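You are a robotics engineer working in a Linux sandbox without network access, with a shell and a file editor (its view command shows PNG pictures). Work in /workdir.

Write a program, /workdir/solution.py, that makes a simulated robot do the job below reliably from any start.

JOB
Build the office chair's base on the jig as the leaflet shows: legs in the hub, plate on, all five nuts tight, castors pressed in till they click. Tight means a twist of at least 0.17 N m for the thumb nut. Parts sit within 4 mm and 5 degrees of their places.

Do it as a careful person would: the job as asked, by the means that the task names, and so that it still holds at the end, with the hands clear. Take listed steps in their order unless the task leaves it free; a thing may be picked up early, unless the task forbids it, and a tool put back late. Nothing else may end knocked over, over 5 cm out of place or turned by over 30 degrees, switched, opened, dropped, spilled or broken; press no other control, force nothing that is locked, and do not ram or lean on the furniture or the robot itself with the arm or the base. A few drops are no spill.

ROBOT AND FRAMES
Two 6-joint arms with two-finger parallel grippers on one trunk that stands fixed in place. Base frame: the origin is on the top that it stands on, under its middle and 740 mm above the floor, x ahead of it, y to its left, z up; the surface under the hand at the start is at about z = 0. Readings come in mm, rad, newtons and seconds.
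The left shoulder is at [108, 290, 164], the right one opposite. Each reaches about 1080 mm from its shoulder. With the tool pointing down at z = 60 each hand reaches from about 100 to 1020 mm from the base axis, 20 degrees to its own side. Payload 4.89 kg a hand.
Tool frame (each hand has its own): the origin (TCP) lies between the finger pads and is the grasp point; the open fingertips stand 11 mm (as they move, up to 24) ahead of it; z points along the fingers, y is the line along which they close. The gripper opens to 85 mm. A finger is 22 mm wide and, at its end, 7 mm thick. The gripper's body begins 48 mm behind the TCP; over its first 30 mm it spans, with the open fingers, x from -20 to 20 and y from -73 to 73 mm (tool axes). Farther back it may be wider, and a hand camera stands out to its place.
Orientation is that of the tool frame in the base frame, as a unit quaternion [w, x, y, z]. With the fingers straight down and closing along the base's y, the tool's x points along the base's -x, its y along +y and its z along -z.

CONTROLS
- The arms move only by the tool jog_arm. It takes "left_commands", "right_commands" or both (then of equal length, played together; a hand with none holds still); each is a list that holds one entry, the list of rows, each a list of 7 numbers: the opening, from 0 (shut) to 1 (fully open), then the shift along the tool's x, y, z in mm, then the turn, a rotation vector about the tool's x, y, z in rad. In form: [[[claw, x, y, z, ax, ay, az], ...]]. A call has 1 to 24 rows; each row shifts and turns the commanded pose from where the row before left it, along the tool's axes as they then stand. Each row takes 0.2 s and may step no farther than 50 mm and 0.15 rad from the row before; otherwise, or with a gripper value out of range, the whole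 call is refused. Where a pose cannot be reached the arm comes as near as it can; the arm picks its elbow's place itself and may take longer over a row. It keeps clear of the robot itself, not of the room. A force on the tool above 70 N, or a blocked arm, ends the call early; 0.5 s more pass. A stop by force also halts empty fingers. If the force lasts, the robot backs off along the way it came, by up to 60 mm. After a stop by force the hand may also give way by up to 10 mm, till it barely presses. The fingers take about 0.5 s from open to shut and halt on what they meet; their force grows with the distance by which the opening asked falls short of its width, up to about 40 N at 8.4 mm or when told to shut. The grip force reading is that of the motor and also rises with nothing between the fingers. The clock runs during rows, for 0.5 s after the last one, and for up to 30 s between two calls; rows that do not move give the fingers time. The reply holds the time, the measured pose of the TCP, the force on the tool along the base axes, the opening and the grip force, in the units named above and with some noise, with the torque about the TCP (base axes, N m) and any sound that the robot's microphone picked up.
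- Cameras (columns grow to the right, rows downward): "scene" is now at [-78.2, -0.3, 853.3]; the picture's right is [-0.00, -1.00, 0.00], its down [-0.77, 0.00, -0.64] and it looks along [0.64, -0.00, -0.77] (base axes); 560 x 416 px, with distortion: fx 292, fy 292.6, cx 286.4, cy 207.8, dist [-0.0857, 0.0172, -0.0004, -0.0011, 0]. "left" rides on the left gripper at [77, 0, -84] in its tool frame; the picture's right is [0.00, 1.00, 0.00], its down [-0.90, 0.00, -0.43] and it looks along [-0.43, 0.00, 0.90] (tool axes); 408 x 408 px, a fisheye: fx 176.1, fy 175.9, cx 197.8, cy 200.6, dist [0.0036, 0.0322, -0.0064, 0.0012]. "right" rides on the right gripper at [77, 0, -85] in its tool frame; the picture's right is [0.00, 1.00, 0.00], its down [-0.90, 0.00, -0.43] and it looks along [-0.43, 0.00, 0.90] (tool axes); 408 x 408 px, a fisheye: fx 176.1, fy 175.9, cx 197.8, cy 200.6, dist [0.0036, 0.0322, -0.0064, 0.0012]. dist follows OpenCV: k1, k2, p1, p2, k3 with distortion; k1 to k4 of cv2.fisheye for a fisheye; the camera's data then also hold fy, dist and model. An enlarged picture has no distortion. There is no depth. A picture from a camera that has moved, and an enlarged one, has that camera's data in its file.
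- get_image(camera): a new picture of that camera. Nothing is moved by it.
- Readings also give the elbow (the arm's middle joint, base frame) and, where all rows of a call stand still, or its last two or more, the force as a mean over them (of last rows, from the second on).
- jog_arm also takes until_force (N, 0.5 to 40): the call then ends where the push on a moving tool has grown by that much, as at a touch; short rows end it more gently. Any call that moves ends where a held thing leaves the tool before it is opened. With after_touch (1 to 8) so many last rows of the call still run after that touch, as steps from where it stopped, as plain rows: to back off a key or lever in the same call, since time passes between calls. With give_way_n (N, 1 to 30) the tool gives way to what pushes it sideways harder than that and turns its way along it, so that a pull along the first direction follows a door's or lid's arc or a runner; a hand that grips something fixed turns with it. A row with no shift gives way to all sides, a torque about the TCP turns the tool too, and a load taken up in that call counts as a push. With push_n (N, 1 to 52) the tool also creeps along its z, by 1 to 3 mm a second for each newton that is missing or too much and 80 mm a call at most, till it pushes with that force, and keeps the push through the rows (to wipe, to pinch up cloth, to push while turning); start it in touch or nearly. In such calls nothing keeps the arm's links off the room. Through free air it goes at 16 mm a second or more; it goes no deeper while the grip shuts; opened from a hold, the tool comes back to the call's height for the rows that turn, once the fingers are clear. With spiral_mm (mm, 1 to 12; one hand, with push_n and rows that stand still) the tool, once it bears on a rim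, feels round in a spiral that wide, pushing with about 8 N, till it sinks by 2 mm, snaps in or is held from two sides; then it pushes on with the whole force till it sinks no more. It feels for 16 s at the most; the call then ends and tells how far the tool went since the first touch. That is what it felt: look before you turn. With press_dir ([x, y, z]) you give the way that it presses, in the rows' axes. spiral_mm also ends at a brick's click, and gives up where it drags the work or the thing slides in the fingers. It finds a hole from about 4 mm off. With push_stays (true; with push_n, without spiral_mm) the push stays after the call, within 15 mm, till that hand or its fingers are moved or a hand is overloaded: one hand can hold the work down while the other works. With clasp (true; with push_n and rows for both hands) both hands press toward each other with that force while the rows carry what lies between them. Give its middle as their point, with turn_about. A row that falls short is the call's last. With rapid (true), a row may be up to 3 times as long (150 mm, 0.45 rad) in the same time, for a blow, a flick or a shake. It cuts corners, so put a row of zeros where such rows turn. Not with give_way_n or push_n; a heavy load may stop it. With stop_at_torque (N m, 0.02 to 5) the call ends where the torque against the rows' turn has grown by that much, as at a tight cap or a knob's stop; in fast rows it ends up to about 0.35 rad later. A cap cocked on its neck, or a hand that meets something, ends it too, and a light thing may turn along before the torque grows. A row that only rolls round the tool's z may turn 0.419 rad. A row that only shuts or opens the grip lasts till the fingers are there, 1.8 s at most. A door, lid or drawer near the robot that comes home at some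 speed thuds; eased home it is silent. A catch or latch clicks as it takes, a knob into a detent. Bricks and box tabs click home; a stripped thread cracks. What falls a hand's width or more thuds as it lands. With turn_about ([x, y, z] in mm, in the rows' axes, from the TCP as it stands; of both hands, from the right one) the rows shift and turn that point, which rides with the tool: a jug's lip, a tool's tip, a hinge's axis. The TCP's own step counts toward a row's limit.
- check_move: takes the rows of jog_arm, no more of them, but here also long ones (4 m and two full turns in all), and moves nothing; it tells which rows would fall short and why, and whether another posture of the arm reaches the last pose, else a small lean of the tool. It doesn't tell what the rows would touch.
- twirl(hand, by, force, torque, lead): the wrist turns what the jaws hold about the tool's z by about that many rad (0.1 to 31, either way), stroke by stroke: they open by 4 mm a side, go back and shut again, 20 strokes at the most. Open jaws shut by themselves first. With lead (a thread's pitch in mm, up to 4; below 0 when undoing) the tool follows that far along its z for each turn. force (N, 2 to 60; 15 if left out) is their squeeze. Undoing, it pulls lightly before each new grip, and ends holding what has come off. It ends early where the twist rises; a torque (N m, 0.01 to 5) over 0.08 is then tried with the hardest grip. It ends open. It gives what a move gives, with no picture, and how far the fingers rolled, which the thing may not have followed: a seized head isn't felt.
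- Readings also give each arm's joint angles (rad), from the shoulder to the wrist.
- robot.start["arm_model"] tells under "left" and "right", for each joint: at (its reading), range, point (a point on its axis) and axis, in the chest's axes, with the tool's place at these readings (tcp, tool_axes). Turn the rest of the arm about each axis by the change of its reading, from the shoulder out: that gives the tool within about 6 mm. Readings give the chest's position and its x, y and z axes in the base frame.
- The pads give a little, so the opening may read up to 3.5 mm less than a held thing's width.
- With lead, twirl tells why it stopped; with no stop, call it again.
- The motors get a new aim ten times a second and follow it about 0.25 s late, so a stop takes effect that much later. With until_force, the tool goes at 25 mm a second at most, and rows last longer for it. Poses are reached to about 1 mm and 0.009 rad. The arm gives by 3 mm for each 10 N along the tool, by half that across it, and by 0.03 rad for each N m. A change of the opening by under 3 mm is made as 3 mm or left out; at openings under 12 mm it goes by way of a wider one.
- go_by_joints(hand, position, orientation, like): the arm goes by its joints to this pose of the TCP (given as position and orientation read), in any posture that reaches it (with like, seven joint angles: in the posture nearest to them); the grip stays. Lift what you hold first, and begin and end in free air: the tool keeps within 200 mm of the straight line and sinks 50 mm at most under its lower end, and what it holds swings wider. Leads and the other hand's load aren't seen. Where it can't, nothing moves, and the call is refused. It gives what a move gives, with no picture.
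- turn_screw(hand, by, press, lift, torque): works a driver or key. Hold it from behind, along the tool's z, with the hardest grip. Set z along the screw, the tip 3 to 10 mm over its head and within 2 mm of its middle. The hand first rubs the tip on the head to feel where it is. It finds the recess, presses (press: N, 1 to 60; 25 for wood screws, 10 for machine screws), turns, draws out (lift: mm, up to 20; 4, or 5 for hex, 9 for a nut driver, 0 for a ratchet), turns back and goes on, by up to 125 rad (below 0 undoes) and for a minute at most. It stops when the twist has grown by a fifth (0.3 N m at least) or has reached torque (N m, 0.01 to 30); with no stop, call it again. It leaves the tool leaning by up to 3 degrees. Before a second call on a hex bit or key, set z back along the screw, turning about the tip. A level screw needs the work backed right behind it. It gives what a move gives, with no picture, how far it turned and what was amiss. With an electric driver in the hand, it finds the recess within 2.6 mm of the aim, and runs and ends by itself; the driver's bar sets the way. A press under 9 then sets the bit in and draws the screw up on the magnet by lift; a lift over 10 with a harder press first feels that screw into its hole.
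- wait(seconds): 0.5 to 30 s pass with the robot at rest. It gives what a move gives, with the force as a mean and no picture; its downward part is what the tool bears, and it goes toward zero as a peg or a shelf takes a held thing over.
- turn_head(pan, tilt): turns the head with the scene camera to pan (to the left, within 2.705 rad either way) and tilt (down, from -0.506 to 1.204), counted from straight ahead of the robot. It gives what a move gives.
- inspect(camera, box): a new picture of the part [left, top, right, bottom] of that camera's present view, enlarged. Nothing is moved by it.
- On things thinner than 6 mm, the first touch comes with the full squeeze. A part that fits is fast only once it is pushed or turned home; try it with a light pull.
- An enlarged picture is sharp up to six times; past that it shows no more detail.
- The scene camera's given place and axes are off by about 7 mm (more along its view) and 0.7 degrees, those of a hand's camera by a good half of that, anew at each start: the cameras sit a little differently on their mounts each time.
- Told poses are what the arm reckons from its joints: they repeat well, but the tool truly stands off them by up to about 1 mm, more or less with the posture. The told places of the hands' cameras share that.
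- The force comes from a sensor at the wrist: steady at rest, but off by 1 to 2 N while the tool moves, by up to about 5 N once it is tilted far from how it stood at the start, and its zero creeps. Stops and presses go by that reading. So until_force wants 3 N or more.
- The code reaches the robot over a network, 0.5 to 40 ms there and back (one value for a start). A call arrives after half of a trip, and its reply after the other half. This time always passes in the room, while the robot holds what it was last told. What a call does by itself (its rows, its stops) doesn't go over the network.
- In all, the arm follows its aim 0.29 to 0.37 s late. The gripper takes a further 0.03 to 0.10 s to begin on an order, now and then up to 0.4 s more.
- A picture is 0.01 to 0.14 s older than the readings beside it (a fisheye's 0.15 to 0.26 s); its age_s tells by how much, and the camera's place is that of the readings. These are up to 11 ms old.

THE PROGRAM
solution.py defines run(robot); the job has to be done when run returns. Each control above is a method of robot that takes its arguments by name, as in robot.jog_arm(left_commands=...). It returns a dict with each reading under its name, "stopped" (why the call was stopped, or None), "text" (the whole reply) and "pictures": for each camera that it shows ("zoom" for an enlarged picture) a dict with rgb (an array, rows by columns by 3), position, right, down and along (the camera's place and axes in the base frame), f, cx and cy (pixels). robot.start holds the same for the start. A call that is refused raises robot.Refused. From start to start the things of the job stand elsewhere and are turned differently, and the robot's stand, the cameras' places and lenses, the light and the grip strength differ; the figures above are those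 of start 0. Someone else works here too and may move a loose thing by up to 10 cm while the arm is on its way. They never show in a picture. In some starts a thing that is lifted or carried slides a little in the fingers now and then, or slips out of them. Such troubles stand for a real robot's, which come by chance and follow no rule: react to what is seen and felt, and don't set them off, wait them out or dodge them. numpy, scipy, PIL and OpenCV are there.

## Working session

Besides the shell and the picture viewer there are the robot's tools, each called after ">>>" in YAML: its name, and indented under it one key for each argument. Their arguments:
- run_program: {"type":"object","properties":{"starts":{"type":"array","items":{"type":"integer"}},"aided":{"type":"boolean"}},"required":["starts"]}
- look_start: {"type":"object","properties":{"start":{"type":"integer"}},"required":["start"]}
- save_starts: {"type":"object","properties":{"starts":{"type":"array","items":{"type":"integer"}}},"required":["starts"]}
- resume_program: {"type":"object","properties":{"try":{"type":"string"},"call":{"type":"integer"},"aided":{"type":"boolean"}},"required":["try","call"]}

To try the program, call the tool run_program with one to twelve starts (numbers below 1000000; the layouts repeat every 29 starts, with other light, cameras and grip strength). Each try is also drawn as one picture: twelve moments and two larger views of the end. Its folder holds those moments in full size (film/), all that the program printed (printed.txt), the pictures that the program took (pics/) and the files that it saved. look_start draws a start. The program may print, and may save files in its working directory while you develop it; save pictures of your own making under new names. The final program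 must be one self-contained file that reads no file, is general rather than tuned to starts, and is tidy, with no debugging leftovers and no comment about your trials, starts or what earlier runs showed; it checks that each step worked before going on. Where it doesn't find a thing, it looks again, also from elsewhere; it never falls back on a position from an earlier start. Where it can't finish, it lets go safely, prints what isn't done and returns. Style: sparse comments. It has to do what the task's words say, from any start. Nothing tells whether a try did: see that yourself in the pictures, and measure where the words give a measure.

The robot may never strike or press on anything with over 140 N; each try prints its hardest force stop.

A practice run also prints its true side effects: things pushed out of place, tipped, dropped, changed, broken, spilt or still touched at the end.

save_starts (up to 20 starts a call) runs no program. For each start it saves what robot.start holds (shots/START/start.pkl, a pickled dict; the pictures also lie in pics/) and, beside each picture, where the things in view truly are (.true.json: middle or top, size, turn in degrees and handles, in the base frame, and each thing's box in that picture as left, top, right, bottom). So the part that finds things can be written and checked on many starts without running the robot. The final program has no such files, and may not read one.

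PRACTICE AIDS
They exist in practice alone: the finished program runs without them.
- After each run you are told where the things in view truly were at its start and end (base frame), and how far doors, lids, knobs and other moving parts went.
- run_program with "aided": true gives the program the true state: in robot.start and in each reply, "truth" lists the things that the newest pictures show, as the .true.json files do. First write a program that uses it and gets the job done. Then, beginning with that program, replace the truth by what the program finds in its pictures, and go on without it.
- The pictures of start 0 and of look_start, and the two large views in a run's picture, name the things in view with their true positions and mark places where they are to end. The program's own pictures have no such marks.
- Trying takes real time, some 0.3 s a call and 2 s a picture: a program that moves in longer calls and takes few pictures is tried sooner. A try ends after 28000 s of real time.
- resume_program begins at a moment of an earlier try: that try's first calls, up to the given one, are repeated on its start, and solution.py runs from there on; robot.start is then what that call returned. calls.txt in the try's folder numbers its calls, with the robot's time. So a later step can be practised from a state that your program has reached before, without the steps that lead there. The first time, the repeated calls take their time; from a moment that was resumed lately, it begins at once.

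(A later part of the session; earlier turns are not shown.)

```bash
cd /workdir/dev; cat src/h_job.py
```

```text
# ---------------------------------------------------------------- handling

# entry: the height over its seat at which a part first meets it; play: the height from which it may be let go;
# focus, radius: what to look at while it is held; twins: turns of it that look nearly alike
Joint = namedtuple("Joint", "entry play focus radius twins", defaults=[[np.eye(4)]])
JOINTS = {LEG: Joint(39, 3.5, (60, 0, -15), 85), PLATE: Joint(10, 3.5, (0, 0, -5), 90), CASTOR: Joint(22, 10, (8, 0, 10), 68),
          NUT: Joint(2, 5, (0, 0, 0), 50, [turn("z", angle) for angle in (0, -15, 15)])}
THREAD = 5.3
TORQUE = 0.26
PULL = 7.0
SEARCH = [(0, 0)] * 2 + [(radius, angle) for radius in (2.5, 4.5) for angle in range(0, 360, 60)]


def name(thing):
    return KINDS[thing.shape].name if thing.shape in KINDS else "leaflet"


def seated(shape, pose, goal):
    step, play = untwist(inv(goal) @ pose), JOINTS[shape].play
    return norm(step[:2]) < play and -7 < step[2] < play and np.degrees(norm(step[3:])) < 5 + 200 / shape.radius


class Hands:
    """Looks at, takes, fits and lets go of single things."""

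    def __init__(self, robot):
        self.bench = Bench(robot)

    def look_at(self, point, distance):
        """Surveys the bench around a point with whichever camera gets there."""
        nearer = self.bench.nearer_arm(point)
        for arm in (nearer, nearer.other):
            if arm.regard(point, distance):
                return self.bench.survey(arm)

    def study(self, arm, thing):
        """Measures a loose thing from two sides; tells whether it is still there."""
        bench, kind = self.bench, KINDS[thing.shape]
        arm = next((arm for arm in (arm, arm.other) if arm.regard(thing.centre, kind.distance)), None)
        if arm is None:
            raise Trouble(f"no camera can be brought to the {kind.name}")
        bench.survey(arm)
        if thing not in bench.things:
            return False
        pictures = [arm.picture(thing.centre, thing.shape.radius + 12)]
        if arm.regard(thing.centre, kind.distance, 30, unlike=pictures[0].eye):
            pictures.append(arm.picture(thing.centre, thing.shape.radius + 12))
        scenery = bench.around(thing)
        thing.pose, share, _ = likeliest([fit(thing.shape, thing.pose, pictures, (5, 5, 3, 5, 5, 10), scenery=scenery),
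                                          bench.recognise(kind, thing.centre, pictures, scenery)])
        if share < SURE:
            bench.things.remove(thing)
        elif thing.shape is CASTOR:
            self.stand_up(thing)
        return share >= SURE

    def stand_up(self, castor):
        """A castor whose axle is where a socket would hold it stands upright in that socket."""
        for fifth in FIFTHS:
            socket = self.bench.hub.pose @ fifth @ SOCKET
            pose = socket @ turn("z", heading(inv(socket) @ castor.pose))
            offset = carry(castor.pose, AXLE) - carry(pose, AXLE)
            if norm(offset) < 10 and lean(castor.pose) < 20:
                castor.pose = shift(*offset) @ pose

    def glance(self, arm, thing, slack=(1.5, 1.5, 0.1, 0.3, 0.3, 1)):
        """Measures the thing in one picture, with this slack across and along the line of sight; tells whether it is there."""
        picture, scenery = arm.picture(thing.centre, thing.shape.radius + 12), self.bench.around(thing)
        sight = frame(thing.centre, Rotation.align_vectors([unit(thing.centre - picture.eye)], [[0, 0, 1]])[0].as_matrix())
        found = fit(thing.shape, thing.pose, [picture], slack, (3, 1.5, 0.8), scenery, sight)
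        if found.share < 0.6:
            found = likeliest([found] + [fit(thing.shape, thing.pose @ twin, [picture], np.maximum(slack, (4, 4, 1, 2, 2, 5)),
                                             (7, 5, 3, 1.5, 0.8), scenery, sight) for twin in JOINTS[thing.shape].twins])
        if found.share >= SURE:
            thing.pose = found.pose
        return found.share >= SURE

    def approach(self, arm, thing, grasp):
        """Brings the open fingers round the thing, after a last look at where it is."""
        arm.claw, tool = (grasp.width + PLAY) / 85, thing.pose @ grasp.pose
        arm.travel(tool @ shift(z=-BACK))
        if thing.shape in KINDS and not self.glance(arm, thing):
            raise Trouble(f"the {name(thing)} is no longer where it was")
        if arm.line(frame((thing.pose @ grasp.pose)[:3, 3], tool[:3, :3]), stride=5, rest=1, until_force=8):
            arm.back_off()
            raise Trouble(f"the fingers met something by the {name(thing)}")

    def take(self, arm, thing, grasp):
        self.approach(arm, thing, grasp)
        arm.grip(0)
        arm.load, arm.hold, arm.grasp = thing, inv(grasp.pose), grasp
        if thing.shape in KINDS and abs(arm.width - grasp.width) > 5:
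            arm.let_go()
            raise Trouble(f"the fingers did not close well on the {name(thing)}")

    def lift(self, arm):
        """Raises the load, after drawing it out from under whatever overhangs it."""
        things, load = without(self.bench.things, arm.load), placed(arm.hold, arm.load.shape.skin())
        start = shift(z=3) @ arm.aim
        asides = [turn("z", angle) @ shift(way) @ turn("z", -angle) for way in (15, 30, 50) for angle in range(0, 360, 30)]
        ways = [[*between(start, aside @ start, np.linspace(0, 1, 6)), *(shift(z=z) @ aside @ start for z in np.linspace(7, BACK - 3, 6))]
                for aside in [np.eye(4), *asides]]
        way = next((way for way in ways if arm.clearance(np.array(way), arm.width, things, load, most=5.0).min() > -2), ways[0])
        if (way is not ways[0] and arm.jog(way[:6], until_force=14) or arm.line(way[-1], stride=5, until_force=14)) and arm.holding:
            thing = arm.let_go()
            raise Trouble(f"the {name(thing)} is caught")
        arm.check_load()

    def measure_hold(self, arm):
        """Finds how the part sits in the fingers, where it may have slid; gives the picture."""
        arm.check_load()
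        thing, joint, tool = arm.load, JOINTS[arm.load.shape], arm.pose
        if thing.shape is CASTOR and arm.width < arm.grasp.width - 1.7:
            raise Trouble("the castor has rolled between the fingers")
        picture = arm.picture(carry(tool @ arm.hold, joint.focus), joint.radius)
        pads = tool @ shift(z=fingertip(arm.width) - 12)

        def fitted(pose, slack):
            return likeliest(fit(thing.shape, pose @ twin, [picture], (1.5, 0.8, *slack), (3, 1.5, 0.8), pivot=pads) for twin in joint.twins)

        found = fitted(tool @ arm.hold, (0.5, 1, 0.3, 5) if thing.shape is NUT else (1.5, 1, thing.shape.radius / 50, 1.5))
        if found.share < 0.65:
            slid = [pads @ shift(x, 0, z) @ turn("y", angle) @ inv(pads) @ tool @ arm.hold
                    for x, z, angle in itertools.product(range(-18, 19, 3), range(-9, 25, 3), range(-24, 25, 4))]
            slid = likeliest(fitted(pose, (1.5, 3, 4, 3)) for pose in search(thing.shape, slid, [picture], 0, 2.5))
            found = slid if slid.share > found.share + 0.12 else found
        if found.share < 0.4:
            raise Trouble(f"the {name(thing)} does not show clearly in the fingers")
        spun = heading(inv(tool @ arm.hold) @ found.pose) if thing.shape is NUT else 0
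        thing.pose = found.pose @ turn("z", -spun)
        arm.hold = inv(tool) @ thing.pose
        return picture

    def hover(self, arm, place, height):
        """Holds the part over the place; gives the place as the hand's camera sees it."""
        for _ in range(3):
            before = arm.hold
            arm.travel(shift(z=height) @ place.pose @ inv(arm.hold))
            picture = self.measure_hold(arm)
            if np.max(np.divide(apart(before, arm.hold), (5, 6))) < 1:
                break
            grasp = Grasp(inv(arm.hold), arm.width, 0)
            if awkwardness(arm, [place.pose], [grasp], without(self.bench.things, arm.load)).min() == np.inf:
                raise Trouble(f"the {name(arm.load)} has slid too far in the fingers")
        base = place.base
        if base is None:
            return place.pose
        scenery = [thing for thing in self.bench.around() if thing.shape is not base.shape]
        pose, _, evidence = fit(base.shape, base.pose, [picture], (1.5, 1.5, 0.1, 0.05, 0.05, 0.3), (3, 1.5, 0.8), scenery,
                                shift(*carry(place.pose, JOINTS[arm.load.shape].focus)))
        return pose @ inv(base.pose) @ place.pose if evidence > 15 else place.pose

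    def set_down(self, arm, place):
        goal = self.hover(arm, place, 30) @ inv(arm.hold)
        arm.line(shift(z=-8) @ goal, stride=3, until_force=4)

    def insert(self, arm, place):
        """Lowers the held part into its seat and feels for the way in where it bears on the rim."""
        entry, play, *_ = JOINTS[arm.load.shape]

        def height():
            arm.check_load()
            return (inv(goal) @ arm.pose @ arm.hold)[2, 3]

        for _ in range(3):
            goal = self.hover(arm, place, entry + 16)
            arm.line(shift(z=entry + 5) @ goal @ inv(arm.hold), rest=1)
            arm.line(shift(z=-3) @ goal @ inv(arm.hold), stride=2.5, until_force=5)
            if height() > play:
                arm.press(10, spiral_mm=4)
                self.measure_hold(arm)
            if height() <= play:
                return
            arm.line(shift(z=entry + 16 - height()) @ arm.aim, stride=5)
        raise Trouble(f"the {name(arm.load)} does not go into its seat")

    def carry_to(self, arm, thing, grasp, place):
        self.take(arm, thing, grasp)
        if not (thing.shape is CASTOR and self.swivel(arm, place)):
            self.lift(arm)
            if place.base is None:
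                self.set_down(arm, place)
            elif thing.shape is NUT:
                self.start_thread(arm, place)
            else:
                self.insert(arm, place)
        arm.let_go()

    def swivel(self, arm, place):
        """Turns the held castor to the place, if it stands in that socket already and the hand has room."""
        pose, things = arm.aim @ arm.hold, without(self.bench.things, arm.load)
        angle = heading(inv(pose) @ place.pose)
        for whole in (angle, angle - 360 * np.sign(angle)) * bool(seated(CASTOR, pose @ turn("z", angle), place.pose)):
            turns = about(pose[:3, 3], (turn("z", part) for part in np.linspace(0, whole, int(abs(whole) / 7) + 2)))
            poses = np.array(turns) @ arm.aim
            if abs(np.diff(arm.solve(poses)[0], axis=0)).max() < 0.4 and arm.clearance(poses, arm.width, things).min() > 1:
                arm.jog(poses[1:], rest=1, give_way_n=4)
                return True
        return False

    def straighten(self, arm, castor, grasp, place):
        """Swivels a pressed castor back if it has turned away from the place."""
        def askew():
            picture = arm.picture(castor.centre, CASTOR.radius + 12)
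            found = fit(CASTOR, castor.pose, [picture], (1.5, 1.5, 2, 0.3, 0.3, 8), scenery=self.bench.around(castor), pivot=castor.pose)
            castor.pose = found.pose if found.share >= SURE else place.pose
            return abs(heading(inv(place.pose) @ castor.pose))

        for _ in range(3):
            if askew() < 3:
                return
            self.take(arm, castor, grasp)
            for _ in range(3):
                if askew() > 1.5:
                    arm.hold = inv(arm.aim) @ castor.pose
                    self.swivel(arm, place)
                    castor.pose = arm.aim @ arm.hold
            arm.let_go()

    def holds_fast(self, arm, free):
        """Tries the part that the hand presses on with a light pull; free is what the hand weighed before."""
        arm.line(shift(z=PULL) @ arm.aim, stride=1.5)
        fast = arm.weigh() < free - 2.5
        if fast:
            arm.line(shift(z=-PULL / 2) @ arm.aim, rest=1)
        return fast

    def start_thread(self, arm, place):
        """Turns the held nut back and forth under a light push, here and round about, until the thread has caught."""
        things = without(self.bench.things, arm.load)
        for radius, angle in SEARCH:
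            goal = self.hover(arm, place, 18)
            arm.line(shift(*carry(turn("z", angle), (radius, 0, 6))) @ goal @ inv(arm.hold))
            free = arm.weigh()
            arm.line(shift(z=-10) @ arm.aim, stride=1, until_force=3)
            nut = arm.aim @ arm.hold
            for pace in (6, 4, 2):
                poses = np.array([nut @ turn("z", pace * k) @ inv(arm.hold) for k in (1, 2, 1, 0, -1, -2, -3)])
                if arm.clearance(np.vstack([poses, poses[-1:] @ shift(z=-BACK / 2)]), arm.width + PLAY, things).min() > 0:
                    break
            arm.press(6, poses)
            arm.check_load()
            if self.holds_fast(arm, free):
                return
            arm.line(shift(z=12) @ arm.aim)
        raise Trouble("the thumb nut does not catch the thread")

    def press_home(self, arm):
        """Presses the held castor ever harder, until it has clicked or the fingers slip; tells whether it is fast."""
        bench, top, free = self.bench, arm.pose[2, 3], arm.weigh()
        for force in range(16, 53, 4):
            arm.press(force)
            if bench.clicked or arm.pose[2, 3] < top - 15:
                break
        arm.press(2)
        return bench.clicked or self.holds_fast(arm, free)

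    def twirl(self, arm, angle):
        """Turns the nut between the fingers until it resists or has made this angle; gives why it stopped."""
        rolled, stopped = 0.0, None
        while not stopped and rolled < abs(angle) - 1:
            reply = self.bench.call("twirl", hand=arm.side, by=float(np.sign(angle) * min(31, abs(angle) - rolled)),
                                    lead=float(np.sign(angle)), torque=TORQUE if angle > 0 else 2 * TORQUE)
            rolled, stopped = rolled + max(abs(reply.get("fingers rolled", 0)), 1), reply["stopped"]
        arm.aim = arm.pose
        arm.grip(24 + PLAY)
        arm.back_off()
        return stopped or ""

    def tighten(self, nut, seat):
        """Runs the nut down its stud to the torque, and sees that it has come down on the plate."""
        bench = self.bench
        nut.pose = seat @ shift(z=np.clip((inv(seat) @ nut.pose)[2, 3], 0, THREAD)) @ turn("z", heading(inv(seat) @ nut.pose))
        grasps = [grasp for grasp in GRASPS[NUT] if lean(grasp.pose) > 179 and grasp.cost < 1]
        costs = [awkwardness(arm, [nut.pose], grasps, without(bench.things, nut))[0]
                 + norm(arm.solve(nut.pose @ np.array([grasp.pose for grasp in grasps]))[0] - arm.joints, axis=1) / 4
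                 for arm in bench.arms]
        k, g = np.unravel_index(np.argmin(costs), np.shape(costs))
        if costs[k][g] == np.inf:
            raise Trouble("no hand gets straight over the thumb nut")
        arm = bench.arms[k]
        self.approach(arm, nut, grasps[g])
        above = nut.pose @ grasps[g].pose @ shift(z=-BACK)
< truncated lines 286-319 >
...leaflet.pose, goal)[0] > 15:
            raise Trouble("the leaflet did not slide to where it should")


# ---------------------------------------------------------------- the job

SWIVEL_COST = 40.0
ATTEMPTS = 12


class Job(Hands):
    def __init__(self, robot):
        super().__init__(robot)
        self.dislikes, self.move, self.leaflet_home = Counter(), None, None
        self.steps = [("finding the jig", self.get_bearings)]
        self.steps += [(f"leg {n}", self.fit_leg, FIFTHS[k]) for n, k in enumerate((1, 2, 0, 3, 4), 1)]
        self.steps += [("clamp plate", self.fit_plate)]
        self.steps += [(f"thumb nut {n}", self.fit_nut, FIFTHS[k]) for n, k in enumerate((0, 2, 4, 1, 3), 1)]
        self.steps += [(f"castor {n}", self.fit_castor, FIFTHS[k]) for n, k in enumerate((0, 4, 1, 3, 2), 1)]

    def get_bearings(self):
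        bench = self.bench
        bench.find_jig()
        self.measure_leaflet()
        for arm in bench.arms:
            bench.calibrate(arm)
        self.measure_leaflet()
        self.leaflet_home = bench.leaflet.pose
        for x, y in ((-30, -400), (-20, 170), (-200, 380), (100, 400)):
            self.look_at(carry(bench.jig.pose, (x, y, 0)), 380)
        self.look_for(KINDS.values(), carry(bench.jig.pose, (0, -400 if bench.missing(LEGS) else 400, 0)))

    def look_for(self, kinds, point):
        """Goes over the table, outward from a point, until no part of these kinds is missing."""
        bench = self.bench
        spots = sorted(carry(bench.jig.pose, box((-330, -90, 150), range(-480, 481, 240), [0])), key=lambda spot: norm(spot - point))
        while spots and any(bench.missing(kind) for kind in kinds):
            self.look_at(spots.pop(0), 280)

    def fit_leg(self, fifth):
        self.mount(LEGS, [Place(self.bench.hub.pose @ fifth, self.bench.hub)]).loose = False

    def fit_plate(self):
        self.mount(PLATES, [Place(self.bench.hub.pose @ fifth, self.bench.hub) for fifth in FIFTHS]).loose = False

    def fit_nut(self, fifth):
        hub = self.bench.hub.pose
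        seat = hub @ fifth @ STUD @ shift(z=3)
        nut = self.mount(NUTS, [Place(seat @ shift(z=THREAD) @ turn("z", angle), Thing(PLATE, hub)) for angle in range(0, 360, 15)])
        self.tighten(nut, seat)
        nut.loose = False

    def fit_castor(self, fifth):
        """The wheels trail outward as the leaflet draws them, unless no arm can set them so."""
        bench, leg = self.bench, Thing(LEG, self.bench.hub.pose @ fifth)
        castor = self.mount(CASTORS, [Place(leg.pose @ SOCKET @ turn("z", angle), leg, SWIVEL_COST * (angle != 0))
                                      for angle in range(0, 360, 30)])
        # A grip on the wheels' flat faces squares the castor up, and it presses hardest.
        others = Counter({(arm, grasp): 10 for arm in bench.arms for grasp in GRASPS[CASTOR] if grasp.width != FLATS})
        seat = Place(castor.pose)
        self.move = cost, _, arm, grasp, _ = plan(bench.arms, bench.things, [castor], [seat], [], self.dislikes + others)
        if cost == np.inf:
            raise Trouble("no hand gets at the castor to press it")
        self.take(arm, castor, grasp)
        clicked = self.press_home(arm)
        arm.let_go()
        castor.pose, castor.loose, bench.clicked = seat.pose, not clicked, False
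        if not clicked:
            self.dislikes += others
            raise Trouble("the castor did not click")
        with contextlib.suppress(Trouble):
            self.straighten(arm, castor, grasp, seat)

    def mount(self, kind, goals):
        """Brings a part of this kind to one of the goals, by as many moves as that takes."""
        for _ in range(10):
            move = self.next_move(kind, goals)
            if move is None:
                continue
            _, thing, arm, grasp, place = self.move = move
            final = any(place is goal for goal in goals)
            if not (final and seated(kind.shape, thing.pose, place.pose)):
                self.carry_to(arm, thing, grasp, place)
                if not final:
                    continue
                seen = self.glance(arm, thing, (3, 3, 1.5, 1.5, 1.5, 20 if kind is NUTS else 3))
                place = min(goals, key=lambda goal: apart(goal.pose, thing.pose)[1])
                if not (seen and seated(kind.shape, thing.pose, place.pose)):
                    raise Trouble(f"the {kind.name} does not lie in its seat")
            thing.pose = shift(*(thing.centre - carry(place.pose, thing.shape.centre))) @ place.pose
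            return thing
        raise Trouble(f"no {kind.name} could be brought to its seat")

    def next_move(self, kind, goals):
        """A move of a freshly measured part; None where the bench had to be changed or seen anew first."""
        bench, future = self.bench, Thing(kind.shape, goals[0].pose)
        hindering = [thing for thing in bench.loose() if self.crowds(thing, future)]
        hindering += [thing for thing in bench.loose() if thing not in hindering and self.shuts_in(thing, future)]
        parts = [thing for thing in hindering if thing.shape is kind.shape][:1] or bench.loose(kind)
        if not parts:
            self.look_for([kind], goals[0].pose[:3, 3])
            if not bench.loose(kind):
                raise Trouble(f"a {kind.name} is missing")
            return None
        for thing in hindering:
            if thing not in parts:
                return self.put_aside(thing)
        move = self.best_move(bench.things, parts, goals)
        if move.cost > 2.5 * REGRASP_COST and self.make_room(move, parts, goals):
            return None
        if move.cost == np.inf:
            for thing in parts:
                self.study(bench.nearer_arm(thing.centre), thing)
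            raise Trouble(f"there is no way to take a {kind.name} to its seat")
        if not self.study(move.arm, move.thing):
            return None
        there = [goal for goal in goals if seated(kind.shape, move.thing.pose, goal.pose) and goal.cost < move.cost + 1]
        move = self.best_move(bench.things, [move.thing], there or goals)
        return move if move.cost < np.inf else None

    def best_move(self, things, parts, goals):
        move = plan(self.bench.arms, things, parts, goals, [], self.dislikes)
        if move.cost < REGRASP_COST + 2:
            return move
        stops = self.open_places(parts[0], parts[0].centre, on_board=parts[0].shape is NUT) + self.free_sockets(parts, goals[0])
        return plan(self.bench.arms, things, parts, goals, stops, self.dislikes)

    def crowds(self, thing, other):
        """Whether the thing is in the other's way or under it."""
        return min(gap(placed(shift(z=z) @ thing.pose, thing.shape.skin()), [other]).min() for z in (0, 15, 30, 45)) < 6

    def shuts_in(self, thing, other):
        """Whether the thing would be much harder to take with the other beside it."""
        if gap(placed(thing.pose, thing.shape.skin()), [other], 130).min() > 120:
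            return False
        grasps, fixed = GRASPS[thing.shape], [each for each in self.bench.things if not each.loose]
        now, later = (min(np.min(awkwardness(arm, [thing.pose], grasps, things) + [grasp.cost for grasp in grasps])
                          for arm in self.bench.arms) for things in (fixed, [*fixed, other]))
        return later > max(now + 3, 6)

    def open_places(self, thing, near, at_need=None, on_board=False):
        """Ways to lay the thing steadily, or at need with this side up, on the open table or on the board between the legs."""
        bench, radius = self.bench, thing.shape.radius
        things = bench.around(thing) + [Thing(LEG, bench.hub.pose @ fifth) for fifth in FIFTHS]
        points = carry(bench.jig.pose, box(np.arange(radius - 195, 265 - radius, 25), np.arange(radius - 560, 610 - radius, 25), [0]))
        room = np.min([gap(np.c_[points + (0, 0, z), 0 * points[:, 0]], things, radius + 70) for z in (6, 40, 75)], axis=0) - radius
        spots = []
        for spacing, k in itertools.product((180, 45), np.argsort(norm(points - near, axis=1) / 15 - room)):
            if len(spots) < 3 and room[k] > 10 and all(norm(points[k] - spot) > spacing for spot in spots):
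                spots.append(points[k])
        for fifth in FIFTHS * on_board:
            point = carry(bench.jig.pose @ fifth, (-170, 0, 12))
            if all(norm(other.centre - point) > other.shape.radius + radius + 20 for other in without(bench.loose(), thing)):
                spots.append(point)
        kind = KINDS[thing.shape]
        rests = [resting(thing.shape, up) for up in kind.ups[:kind.steady]]
        rests = [(rest, (carry(rest, thing.shape.centre)[2] / 60) ** 2) for rest in rests]
        if at_need is not None:
            rests.append((resting(thing.shape, at_need), 8))
        return [Place(shift(*spot) @ turn("z", angle) @ rest, cost=0.3 * rank + cost)
                for rank, spot in enumerate(spots) for rest, cost in rests for angle in range(0, 360, 30 if kind is LEGS else 60)]

    def free_sockets(self, parts, goal):
        """Sockets in which a castor can be taken anew; in the goal's own it has only to be swivelled."""
        bench = self.bench
        taken = [thing.pose[:3, 3] for thing in bench.things if thing.shape is CASTOR and [thing] != parts]
        legs = [Thing(LEG, bench.hub.pose @ fifth) for fifth in FIFTHS if parts[0].shape is CASTOR]
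        return [Place(leg.pose @ SOCKET @ turn("z", angle), leg, -2.0 if apart(leg.pose @ SOCKET, goal.pose)[0] < 30 else 2.0)
                for leg in legs for angle in range(0, 360, 30) if all(norm(point - (leg.pose @ SOCKET)[:3, 3]) > 30 for point in taken)]

    def put_aside(self, thing):
        bench = self.bench
        if self.study(bench.nearer_arm(thing.centre), thing):
            places = self.open_places(thing, thing.centre, thing.pose[2, :3])
            move = plan(bench.arms, bench.things, [thing], places, [], self.dislikes) if places else None
            if move is None or move.cost == np.inf:
                raise Trouble(f"a {name(thing)} has to be moved but cannot be taken")
            self.move = move
            self.carry_to(move.arm, thing, move.grasp, move.place)

    def in_the_way(self, goal):
        """The things that the leaflet would run into if it were slid to the goal."""
        leaflet = self.bench.leaflet
        swept = placed(between(leaflet.pose, goal, np.linspace(0, 1, 12)), np.c_[LEAFLET.edges[:, :3], 0 * LEAFLET.edges[:, 0]])
        return [thing for thing in self.bench.around(leaflet)
                if gap(swept.reshape(-1, 4), [thing]).min() < min(5, gap(swept[0], [thing]).min() - 1)]

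    def move_leaflet(self, goal):
        for thing in self.in_the_way(goal):
            if thing in self.bench.loose():
                self.put_aside(thing)
        self.slide_leaflet(goal)

    def make_room(self, move, parts, goals):
        """Slides the leaflet aside or moves a neighbour away where that makes the job much easier."""
        bench = self.bench
        others = without(bench.things, bench.leaflet)
        least, best, best_pose = self.best_move(others, parts, goals).cost, move.cost - REGRASP_COST, None
        for x, y in sorted(itertools.product((0, -25), range(-200, 201, 40)), key=lambda step: abs(step[1]) - 9 * step[0]):
            if best < least + 2 or least == np.inf or x and best_pose is not None:
                break
            pose = shift(*bench.jig.pose[:3, :2] @ (x, y)) @ self.leaflet_home
            met = self.in_the_way(pose)
            if all(thing.loose for thing in met) and self.leaflet_move(pose).cost < np.inf:
                cost = self.best_move([*others, Thing(LEAFLET, pose)], parts, goals).cost + 3 * len(met)
                if cost < best - 1:
                    best, best_pose = cost, pose
        if best_pose is not None:
            self.move_leaflet(best_pose)
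            return True
        if move.cost == np.inf:
            points = np.array([goals[0].pose[:3, 3], *(part.centre for part in parts)])
            neighbours = [thing for thing in bench.loose() if thing not in parts]
            for thing in sorted(neighbours, key=lambda thing: norm(points - thing.centre, axis=1).min())[:4]:
                if self.best_move(without(bench.things, thing), parts, goals).cost < np.inf:
                    self.put_aside(thing)
                    return True
        return False

    def lay_down(self, arm):
        """Lays what the hand holds on an open place, or lowers it where it is if it gets to none."""
        places = self.open_places(arm.load, carry(arm.mirror, (650, -400, 0)), -arm.hold[2, :3])
        costs = awkwardness(arm, [place.pose for place in places], [Grasp(inv(arm.hold), arm.width, 0)],
                            without(self.bench.things, arm.load))[:, 0] + [place.cost for place in places]
        with contextlib.suppress(Trouble):
            if costs.min() < np.inf:
                arm.line(shift(z=25) @ arm.aim, stride=5, until_force=14)
                arm.travel(shift(z=35) @ places[np.argmin(costs)].pose @ inv(arm.hold))
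        if arm.holding:
            arm.line(shift(z=-arm.aim[2, 3]) @ arm.aim, stride=3, until_force=4)
            arm.let_go()

    def recover(self):
        """Empties the hands and looks again at where the trouble was."""
        bench, move, self.move = self.bench, self.move, None
        for arm in bench.arms:
            if arm.load is not None and not arm.load.loose:
                arm.let_go()
            elif arm.holding:
                self.lay_down(arm)
            if arm.load is not None:
                bench.things.remove(arm.load)
                arm.load = None
        if move:
            self.dislikes[move.arm, move.grasp] += 2
            point = move.arm.pose[:3, 3] * (1, 1, 0)
            self.look_at(point, 300)
            self.look_for([kind for kind in KINDS.values() if kind.shape is move.thing.shape], point)

    def attempt(self, label, action, *arguments):
        for _ in range(ATTEMPTS):
            try:
                self.recover()
                action(*arguments)
                self.dislikes, self.move = Counter(), None
                return True
            except (Trouble, ValueError, IndexError, cv2.error) as trouble:
                print(f"{label}: {trouble}")
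        return False

    def tidy_up(self):
        bench = self.bench
        if self.leaflet_home is not None and apart(bench.leaflet.pose, self.leaflet_home)[0] > 15:
            self.move_leaflet(self.leaflet_home)
        for arm in bench.arms:
            arm.claw = 1.0
            arm.make_way()


def run(robot):
    job = Job(robot)
    steps = job.steps
    while steps and job.attempt(*steps[0]):
        steps.pop(0)
    if not job.attempt("tidying up", job.tidy_up):
        steps.append(("tidying up",))
    print("Not done: " + ", ".join(step[0] for step in steps) if steps else "The base is built.")
```

```bash
cd /workdir/dev; sed -n 228,275p src/h_job.py | cut -c1-200; ls ../runs | tail -5; cat ../runs/041*/printed.txt | cut -c1-400 | tail -40; cat hooks.py
```

```text
        return fast

    def start_thread(self, arm, place):
        """Turns the held nut back and forth under a light push, here and round about, until the thread has caught."""
        things = without(self.bench.things, arm.load)
        for radius, angle in SEARCH:
            goal = self.hover(arm, place, 18)
            arm.line(shift(*carry(turn("z", angle), (radius, 0, 6))) @ goal @ inv(arm.hold))
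            free = arm.weigh()
            arm.line(shift(z=-10) @ arm.aim, stride=1, until_force=3)
            nut = arm.aim @ arm.hold
            for pace in (6, 4, 2):
                poses = np.array([nut @ turn("z", pace * k) @ inv(arm.hold) for k in (1, 2, 1, 0, -1, -2, -3)])
                if arm.clearance(np.vstack([poses, poses[-1:] @ shift(z=-BACK / 2)]), arm.width + PLAY, things).min() > 0:
                    break
            arm.press(6, poses)
            arm.check_load()
            if self.holds_fast(arm, free):
                return
            arm.line(shift(z=12) @ arm.aim)
        raise Trouble("the thumb nut does not catch the thread")

    def press_home(self, arm):
        """Presses the held castor ever harder, until it has clicked or the fingers slip; tells whether it is fast."""
        bench, top, free = self.bench, arm.pose[2, 3], arm.weigh()
        for force in range(16, 53, 4):
            arm.press(force)
            if bench.clicked or arm.pose[2, 3] < top - 15:
                break
        arm.press(2)
        return bench.clicked or self.holds_fast(arm, free)

    def twirl(self, arm, angle):
        """Turns the nut between the fingers until it resists or has made this angle; gives why it stopped."""
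        rolled, stopped = 0.0, None
        while not stopped and rolled < abs(angle) - 1:
            reply = self.bench.call("twirl", hand=arm.side, by=float(np.sign(angle) * min(31, abs(angle) - rolled)),
                                    lead=float(np.sign(angle)), torque=TORQUE if angle > 0 else 2 * TORQUE)
            rolled, stopped = rolled + max(abs(reply.get("fingers rolled", 0)), 1), reply["stopped"]
        arm.aim = arm.pose
        arm.grip(24 + PLAY)
        arm.back_off()
        return stopped or ""

    def tighten(self, nut, seat):
        """Runs the nut down its stud to the torque, and sees that it has come down on the plate."""
        bench = self.bench
        nut.pose = seat @ shift(z=np.clip((inv(seat) @ nut.pose)[2, 3], 0, THREAD)) @ turn("z", heading(inv(seat) @ nut.pose))
040_start36
040_start41
040_start46
040_start6
041_start34
hover pose [710.5 170.8 285.9] ypr [-173.6   45.3  134.7] aim [710.2 170.6 285.8] q [0.48, 0.54, 0.0, 1.37, 1.94, 2.62, 0.91] model [0.48, 0.54, 1.37, 1.95, 2.62, 0.91]
down pose [710.4 170.  248.4] ypr [-173.6   45.3  134.7] aim [710.2 170.2 248.1] q [0.48, 0.57, 0.0, 1.42, 2.02, 2.62, 0.91] model [0.48, 0.57, 1.42, 2.03, 2.62, 0.91]
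back pose [689.  132.2 273. ] ypr [-173.6   45.3  134.7] aim [689.2 132.1 272.7] q [0.54, 0.56, 0.0, 1.34, 1.82, 2.62, 1.04] model [0.54, 0.56, 1.34, 1.83, 2.62, 1.04]
check every row is in reach
rows 0 pose [676.3 182.5  57.7] ypr [-166.8   57.4  135.8] aim [676.3 182.5  57.7] q [0.5, 0.81, 0.0, 1.64, 2.4, 2.74, 1.2] model [0.5, 0.81, 1.64, 2.4, 2.74, 1.2]
T the left arm was stopped: stopped in row 2 (left hand): the force on the tool passed its limit at 298 N (the readings are from after the stop); the commanded pose is now the measured one
end pose [676.3 182.5  57.7] ypr [-166.8   57.4  135.8] aim [676.3 182.5  57.7] q [0.5, 0.81, 0.0, 1.64, 2.4, 2.74, 1.2] model [0.5, 0.81, 1.64, 2.4, 2.74, 1.2]
Traceback (most recent call last):
  File "solution.py", line 1905, in run
    arm.make_way()
    ~~~~~~~~~~~~^^
  File "solution.py", line 776, in make_way
    raise Trouble(f"the {self.side} arm could not make way")
<run_path>.Trouble: the left arm could not make way


# ---- dev hooks
import pickle, time, base64, zlib, sys, traceback
np.set_printoptions(precision=1, suppress=True, linewidth=220)
import builtins, warnings
warnings.simplefilter('ignore')
LOG = open('log.txt', 'w')
def print(*a, **k):
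    builtins.print(*a, file=LOG, flush=True)
    if not str(a[0]).startswith((' ', '==')): builtins.print(*a)
_call = Bench.call
NCALL = [0]
VERBOSE = [False]
DEG = np.array([1, 1, 1, 57.3, 57.3, 57.3])
T0 = time.time()
def call(self, control, **a):
    try: r = _call(self, control, **a)
    finally: NCALL[0] += 1
    if r.get('stopped') or r.get('heard') or 'push_n' in a or control == 'twirl' or VERBOSE[0] and control not in ('inspect', 'get_image'):
        side = 'left' if ('left_commands' in a or a.get('hand') == 'left' or a.get('camera') == 'left') else 'right'
        extra = [l[:150] for l in r['text'].split('\n') if not l.startswith(('left_', 'right_', 'chest', 'head', 'time:', 'truth', 'left joints allow', 'right joints allow'))]
        extra = [l.replace('the force on the tool changed by as much as was asked', 'TOUCH').split('; the commanded')[0] for l in extra]
        g = self.reading
        print(f"    #{NCALL[0]} t={r['time']} {control} {({k: v for k, v in a.items() if 'commands' not in k and k != 'press_dir'})} p={g[side+'_position']} F={g[side+'_ft_force']} w={g[side+'_gripper_width']} g={g[side+'_grasp_force']} {extra}")
    return r
Bench.call = call
_pic = Picture.__init__
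def pinit(self, data, mount, balls):
    _pic(self, data, mount, balls); self.n = NCALL[0]
    d = dict(data); d['rgb'] = cv2.imencode('.jpg', d['rgb'], [cv2.IMWRITE_JPEG_QUALITY, 98])[1]
    pickle.dump((d, mount, balls), open(f'p{NCALL[0]:04d}.pkl', 'wb'))
Picture.__init__ = pinit
NAMES = {LEG: 'leg', PLATE: 'plate', NUT: 'nut', CASTOR: 'castor'}
ALLN = {**NAMES, HUB: 'hub', LEAFLET: 'leaflet', JIG: 'jig'}
def show(T): return f"{T[:3,3]} ypr {Rotation.from_matrix(T[:3,:3]).as_euler('ZYX', degrees=True)}"
def checkpoint(j, label):
    b = j.bench; parts = [t for t in b.things if t.shape in NAMES]
    st = dict(hub=b.hub.pose, leaflet=b.leaflet.pose, home=j.leaflet_home, left=len(j.steps), mounts=[a.mount for a in b.arms], n=NCALL[0],
              lenses={h: (b.lenses[h]['cx'], b.lenses[h]['cy'], b.lenses[h]['f']) for h in ('left', 'right')},
              things=[(NAMES[t.shape], t.pose, t.loose) for t in parts],
              dislikes=[(a.side, NAMES[s], k, j.dislikes[a, g]) for a in b.arms for s in NAMES for k, g in enumerate(GRASPS[s]) if j.dislikes[a, g]],
              arms=[(a.claw, a.aim, parts.index(a.load) if a.load in parts else None, a.hold) for a in b.arms])
    pickle.dump(st, open(f'cp_{label}.pkl', 'wb'))
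def restore(j):
    b = j.bench; st = pickle.loads(zlib.decompress(base64.b64decode(STATE))); NCALL[0] = st['n']; shapes = {v: k for k, v in NAMES.items()}
    b.set_hub(st['hub']); b.leaflet.pose = st['leaflet']; j.leaflet_home = st['home']; del j.steps[:len(j.steps) - st['left']]
    ts = [Thing(shapes[n], T, l) for n, T, l in st['things']]; b.things += ts
    b.lenses = {h: dict(cx=c[0], cy=c[1], f=c[2], rgb=range(408)) for h, c in st['lenses'].items()}
    for side, s, k, v in st['dislikes']: j.dislikes[getattr(b, side), GRASPS[shapes[s]][k]] = v
    for a, m, (claw, aim, load, hold) in zip(b.arms, st['mounts'], st['arms']):
        a.mount, a.claw, a.aim, a.hold = m, claw, aim, hold; a.load = None if load is None else ts[load]
        if a.load: a.grasp = Grasp(inv(hold), a.width, 0)
BENCH = [None]
def near(shape, pose):
    c = carry(pose, shape.centre); ts = [t for t in BENCH[0].reading.get('truth', []) if ALLN.get(shape, '?') in t['name']]
    if not ts: return ''
    t = min(ts, key=lambda t: norm(t['centre'] - c))
    return f"| est-true {c - t['centre']} yaw {t['yaw']} tilt {t['tilt']}"
_rec = Bench.recognise
def rec(self, kind, point, pictures, scenery):
    t0 = time.time(); r = _rec(self, kind, point, pictures, scenery); pose, share, ev = r
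    print('    recognise', kind.name, [p.n for p in pictures], '->', show(pose), f'{share:.2f} {ev:.0f}', near(kind.shape, pose), f'{time.time()-t0:.1f}s'); return r
Bench.recognise = rec
_fit = fit
def fit(shape, pose, pictures, *a, **k):
    r = _fit(shape, pose, pictures, *a, **k); f = sys._getframe(1)
    while f.f_code.co_name in ('<listcomp>', '<genexpr>', 'likeliest'): f = f.f_back
    who = f.f_code.co_name
    if who in ('askew', 'fitted', 'study', 'glance', 'measure_hold', 'hover', 'tighten', 'find_leaflet', 'calibrate', 'confirm'):
        step = untwist(inv(pose) @ r.pose) * DEG; step[:3] = carry(r.pose, shape.centre) - carry(pose, shape.centre)
        print('   ', who, ALLN[shape], [p.n for p in pictures], step, f'{r.share:.2f} {r.evidence:.0f}', near(shape, r.pose) if shape in NAMES else show(r.pose) if who != 'hover' else '')
    return r
def logged(cls, method, text=lambda *a: '', after=None):
    f = getattr(cls, method)
    def g(*a, **k):
        print(f'  {method} #{NCALL[0]}', text(*a)); r = f(*a, **k)
        if after: print('   ->', after(r, *a))
        return r
    setattr(cls, method, g)
def about_move(j):
    m = j.move
    return '' if m is None else f'cost {m.cost:.1f} w {m.grasp.width} g {show(m.grasp.pose)} to {"table" if m.place.base is None else "seat"} {show(m.place.pose)}'
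logged(Hands, 'take', lambda j, arm, thing, grasp: f'{arm.side} {name(thing)} at {thing.centre} {about_move(j)}', lambda r, j, arm, *a: f'width {arm.width}')
logged(Hands, 'insert', after=lambda r, j, arm, place: f'depth {untwist(inv(place.pose) @ arm.pose @ arm.hold) * DEG}')
for m in ('straighten', 'start_thread', 'set_down', 'press_home', 'tighten', 'slide_leaflet'): logged(Hands, m)
logged(Job, 'lay_down')
logged(Hands, 'look_at', lambda j, p, d: f'{p} {d}')
logged(Job, 'put_aside', lambda j, t: f'{name(t)} {t.centre}')
logged(Job, 'make_room', lambda j, m, *a: f'cost {m.cost:.1f}')
_attempt = Job.attempt
def attempt(self, label, *a):
    checkpoint(self, label.replace(' ', '')); b = self.bench
    print(f'== {label} call {NCALL[0]} t={b.reading["time"]} real {time.time()-T0:.0f} missing', [b.missing(k) for k in KINDS.values()], flush=True)
    if STOP and label.startswith(STOP): return False
    return _attempt(self, label, *a)
Job.attempt = attempt
_init = Job.__init__
def init(self, robot):
    _init(self, robot); BENCH[0] = self.bench
    if STATE: restore(self)
Job.__init__ = init
STOP = None
logged(Hands, 'swivel', after=lambda r, j, arm, place: f'{r} F {arm.read("ft_force")} T {arm.read("ft_torque")}')
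_weigh = Arm.weigh
def weigh(self):
    r = _weigh(self); print(f'    weigh #{NCALL[0]} p={self.read("position")} F={self.read("ft_force")}'); return r
Arm.weigh = weigh
_grip = Arm.grip
def grip(self, width):
    _grip(self, width)
    if width == 0: print(f'    grip #{NCALL[0]} w={self.width} F={self.read("ft_force")} T={self.read("ft_torque")}')
Arm.grip = grip
for _m in ('recover', 'get_bearings', 'fit_leg', 'fit_plate', 'fit_nut', 'fit_castor', 'tidy_up'):
    def _wrap(f):
        def g(*a, **k):
            try: return f(*a, **k)
            except Trouble: raise
            except Exception: print('NUMERIC', traceback.format_exc()); raise
        return g
    setattr(Job, _m, _wrap(getattr(Job, _m)))
```

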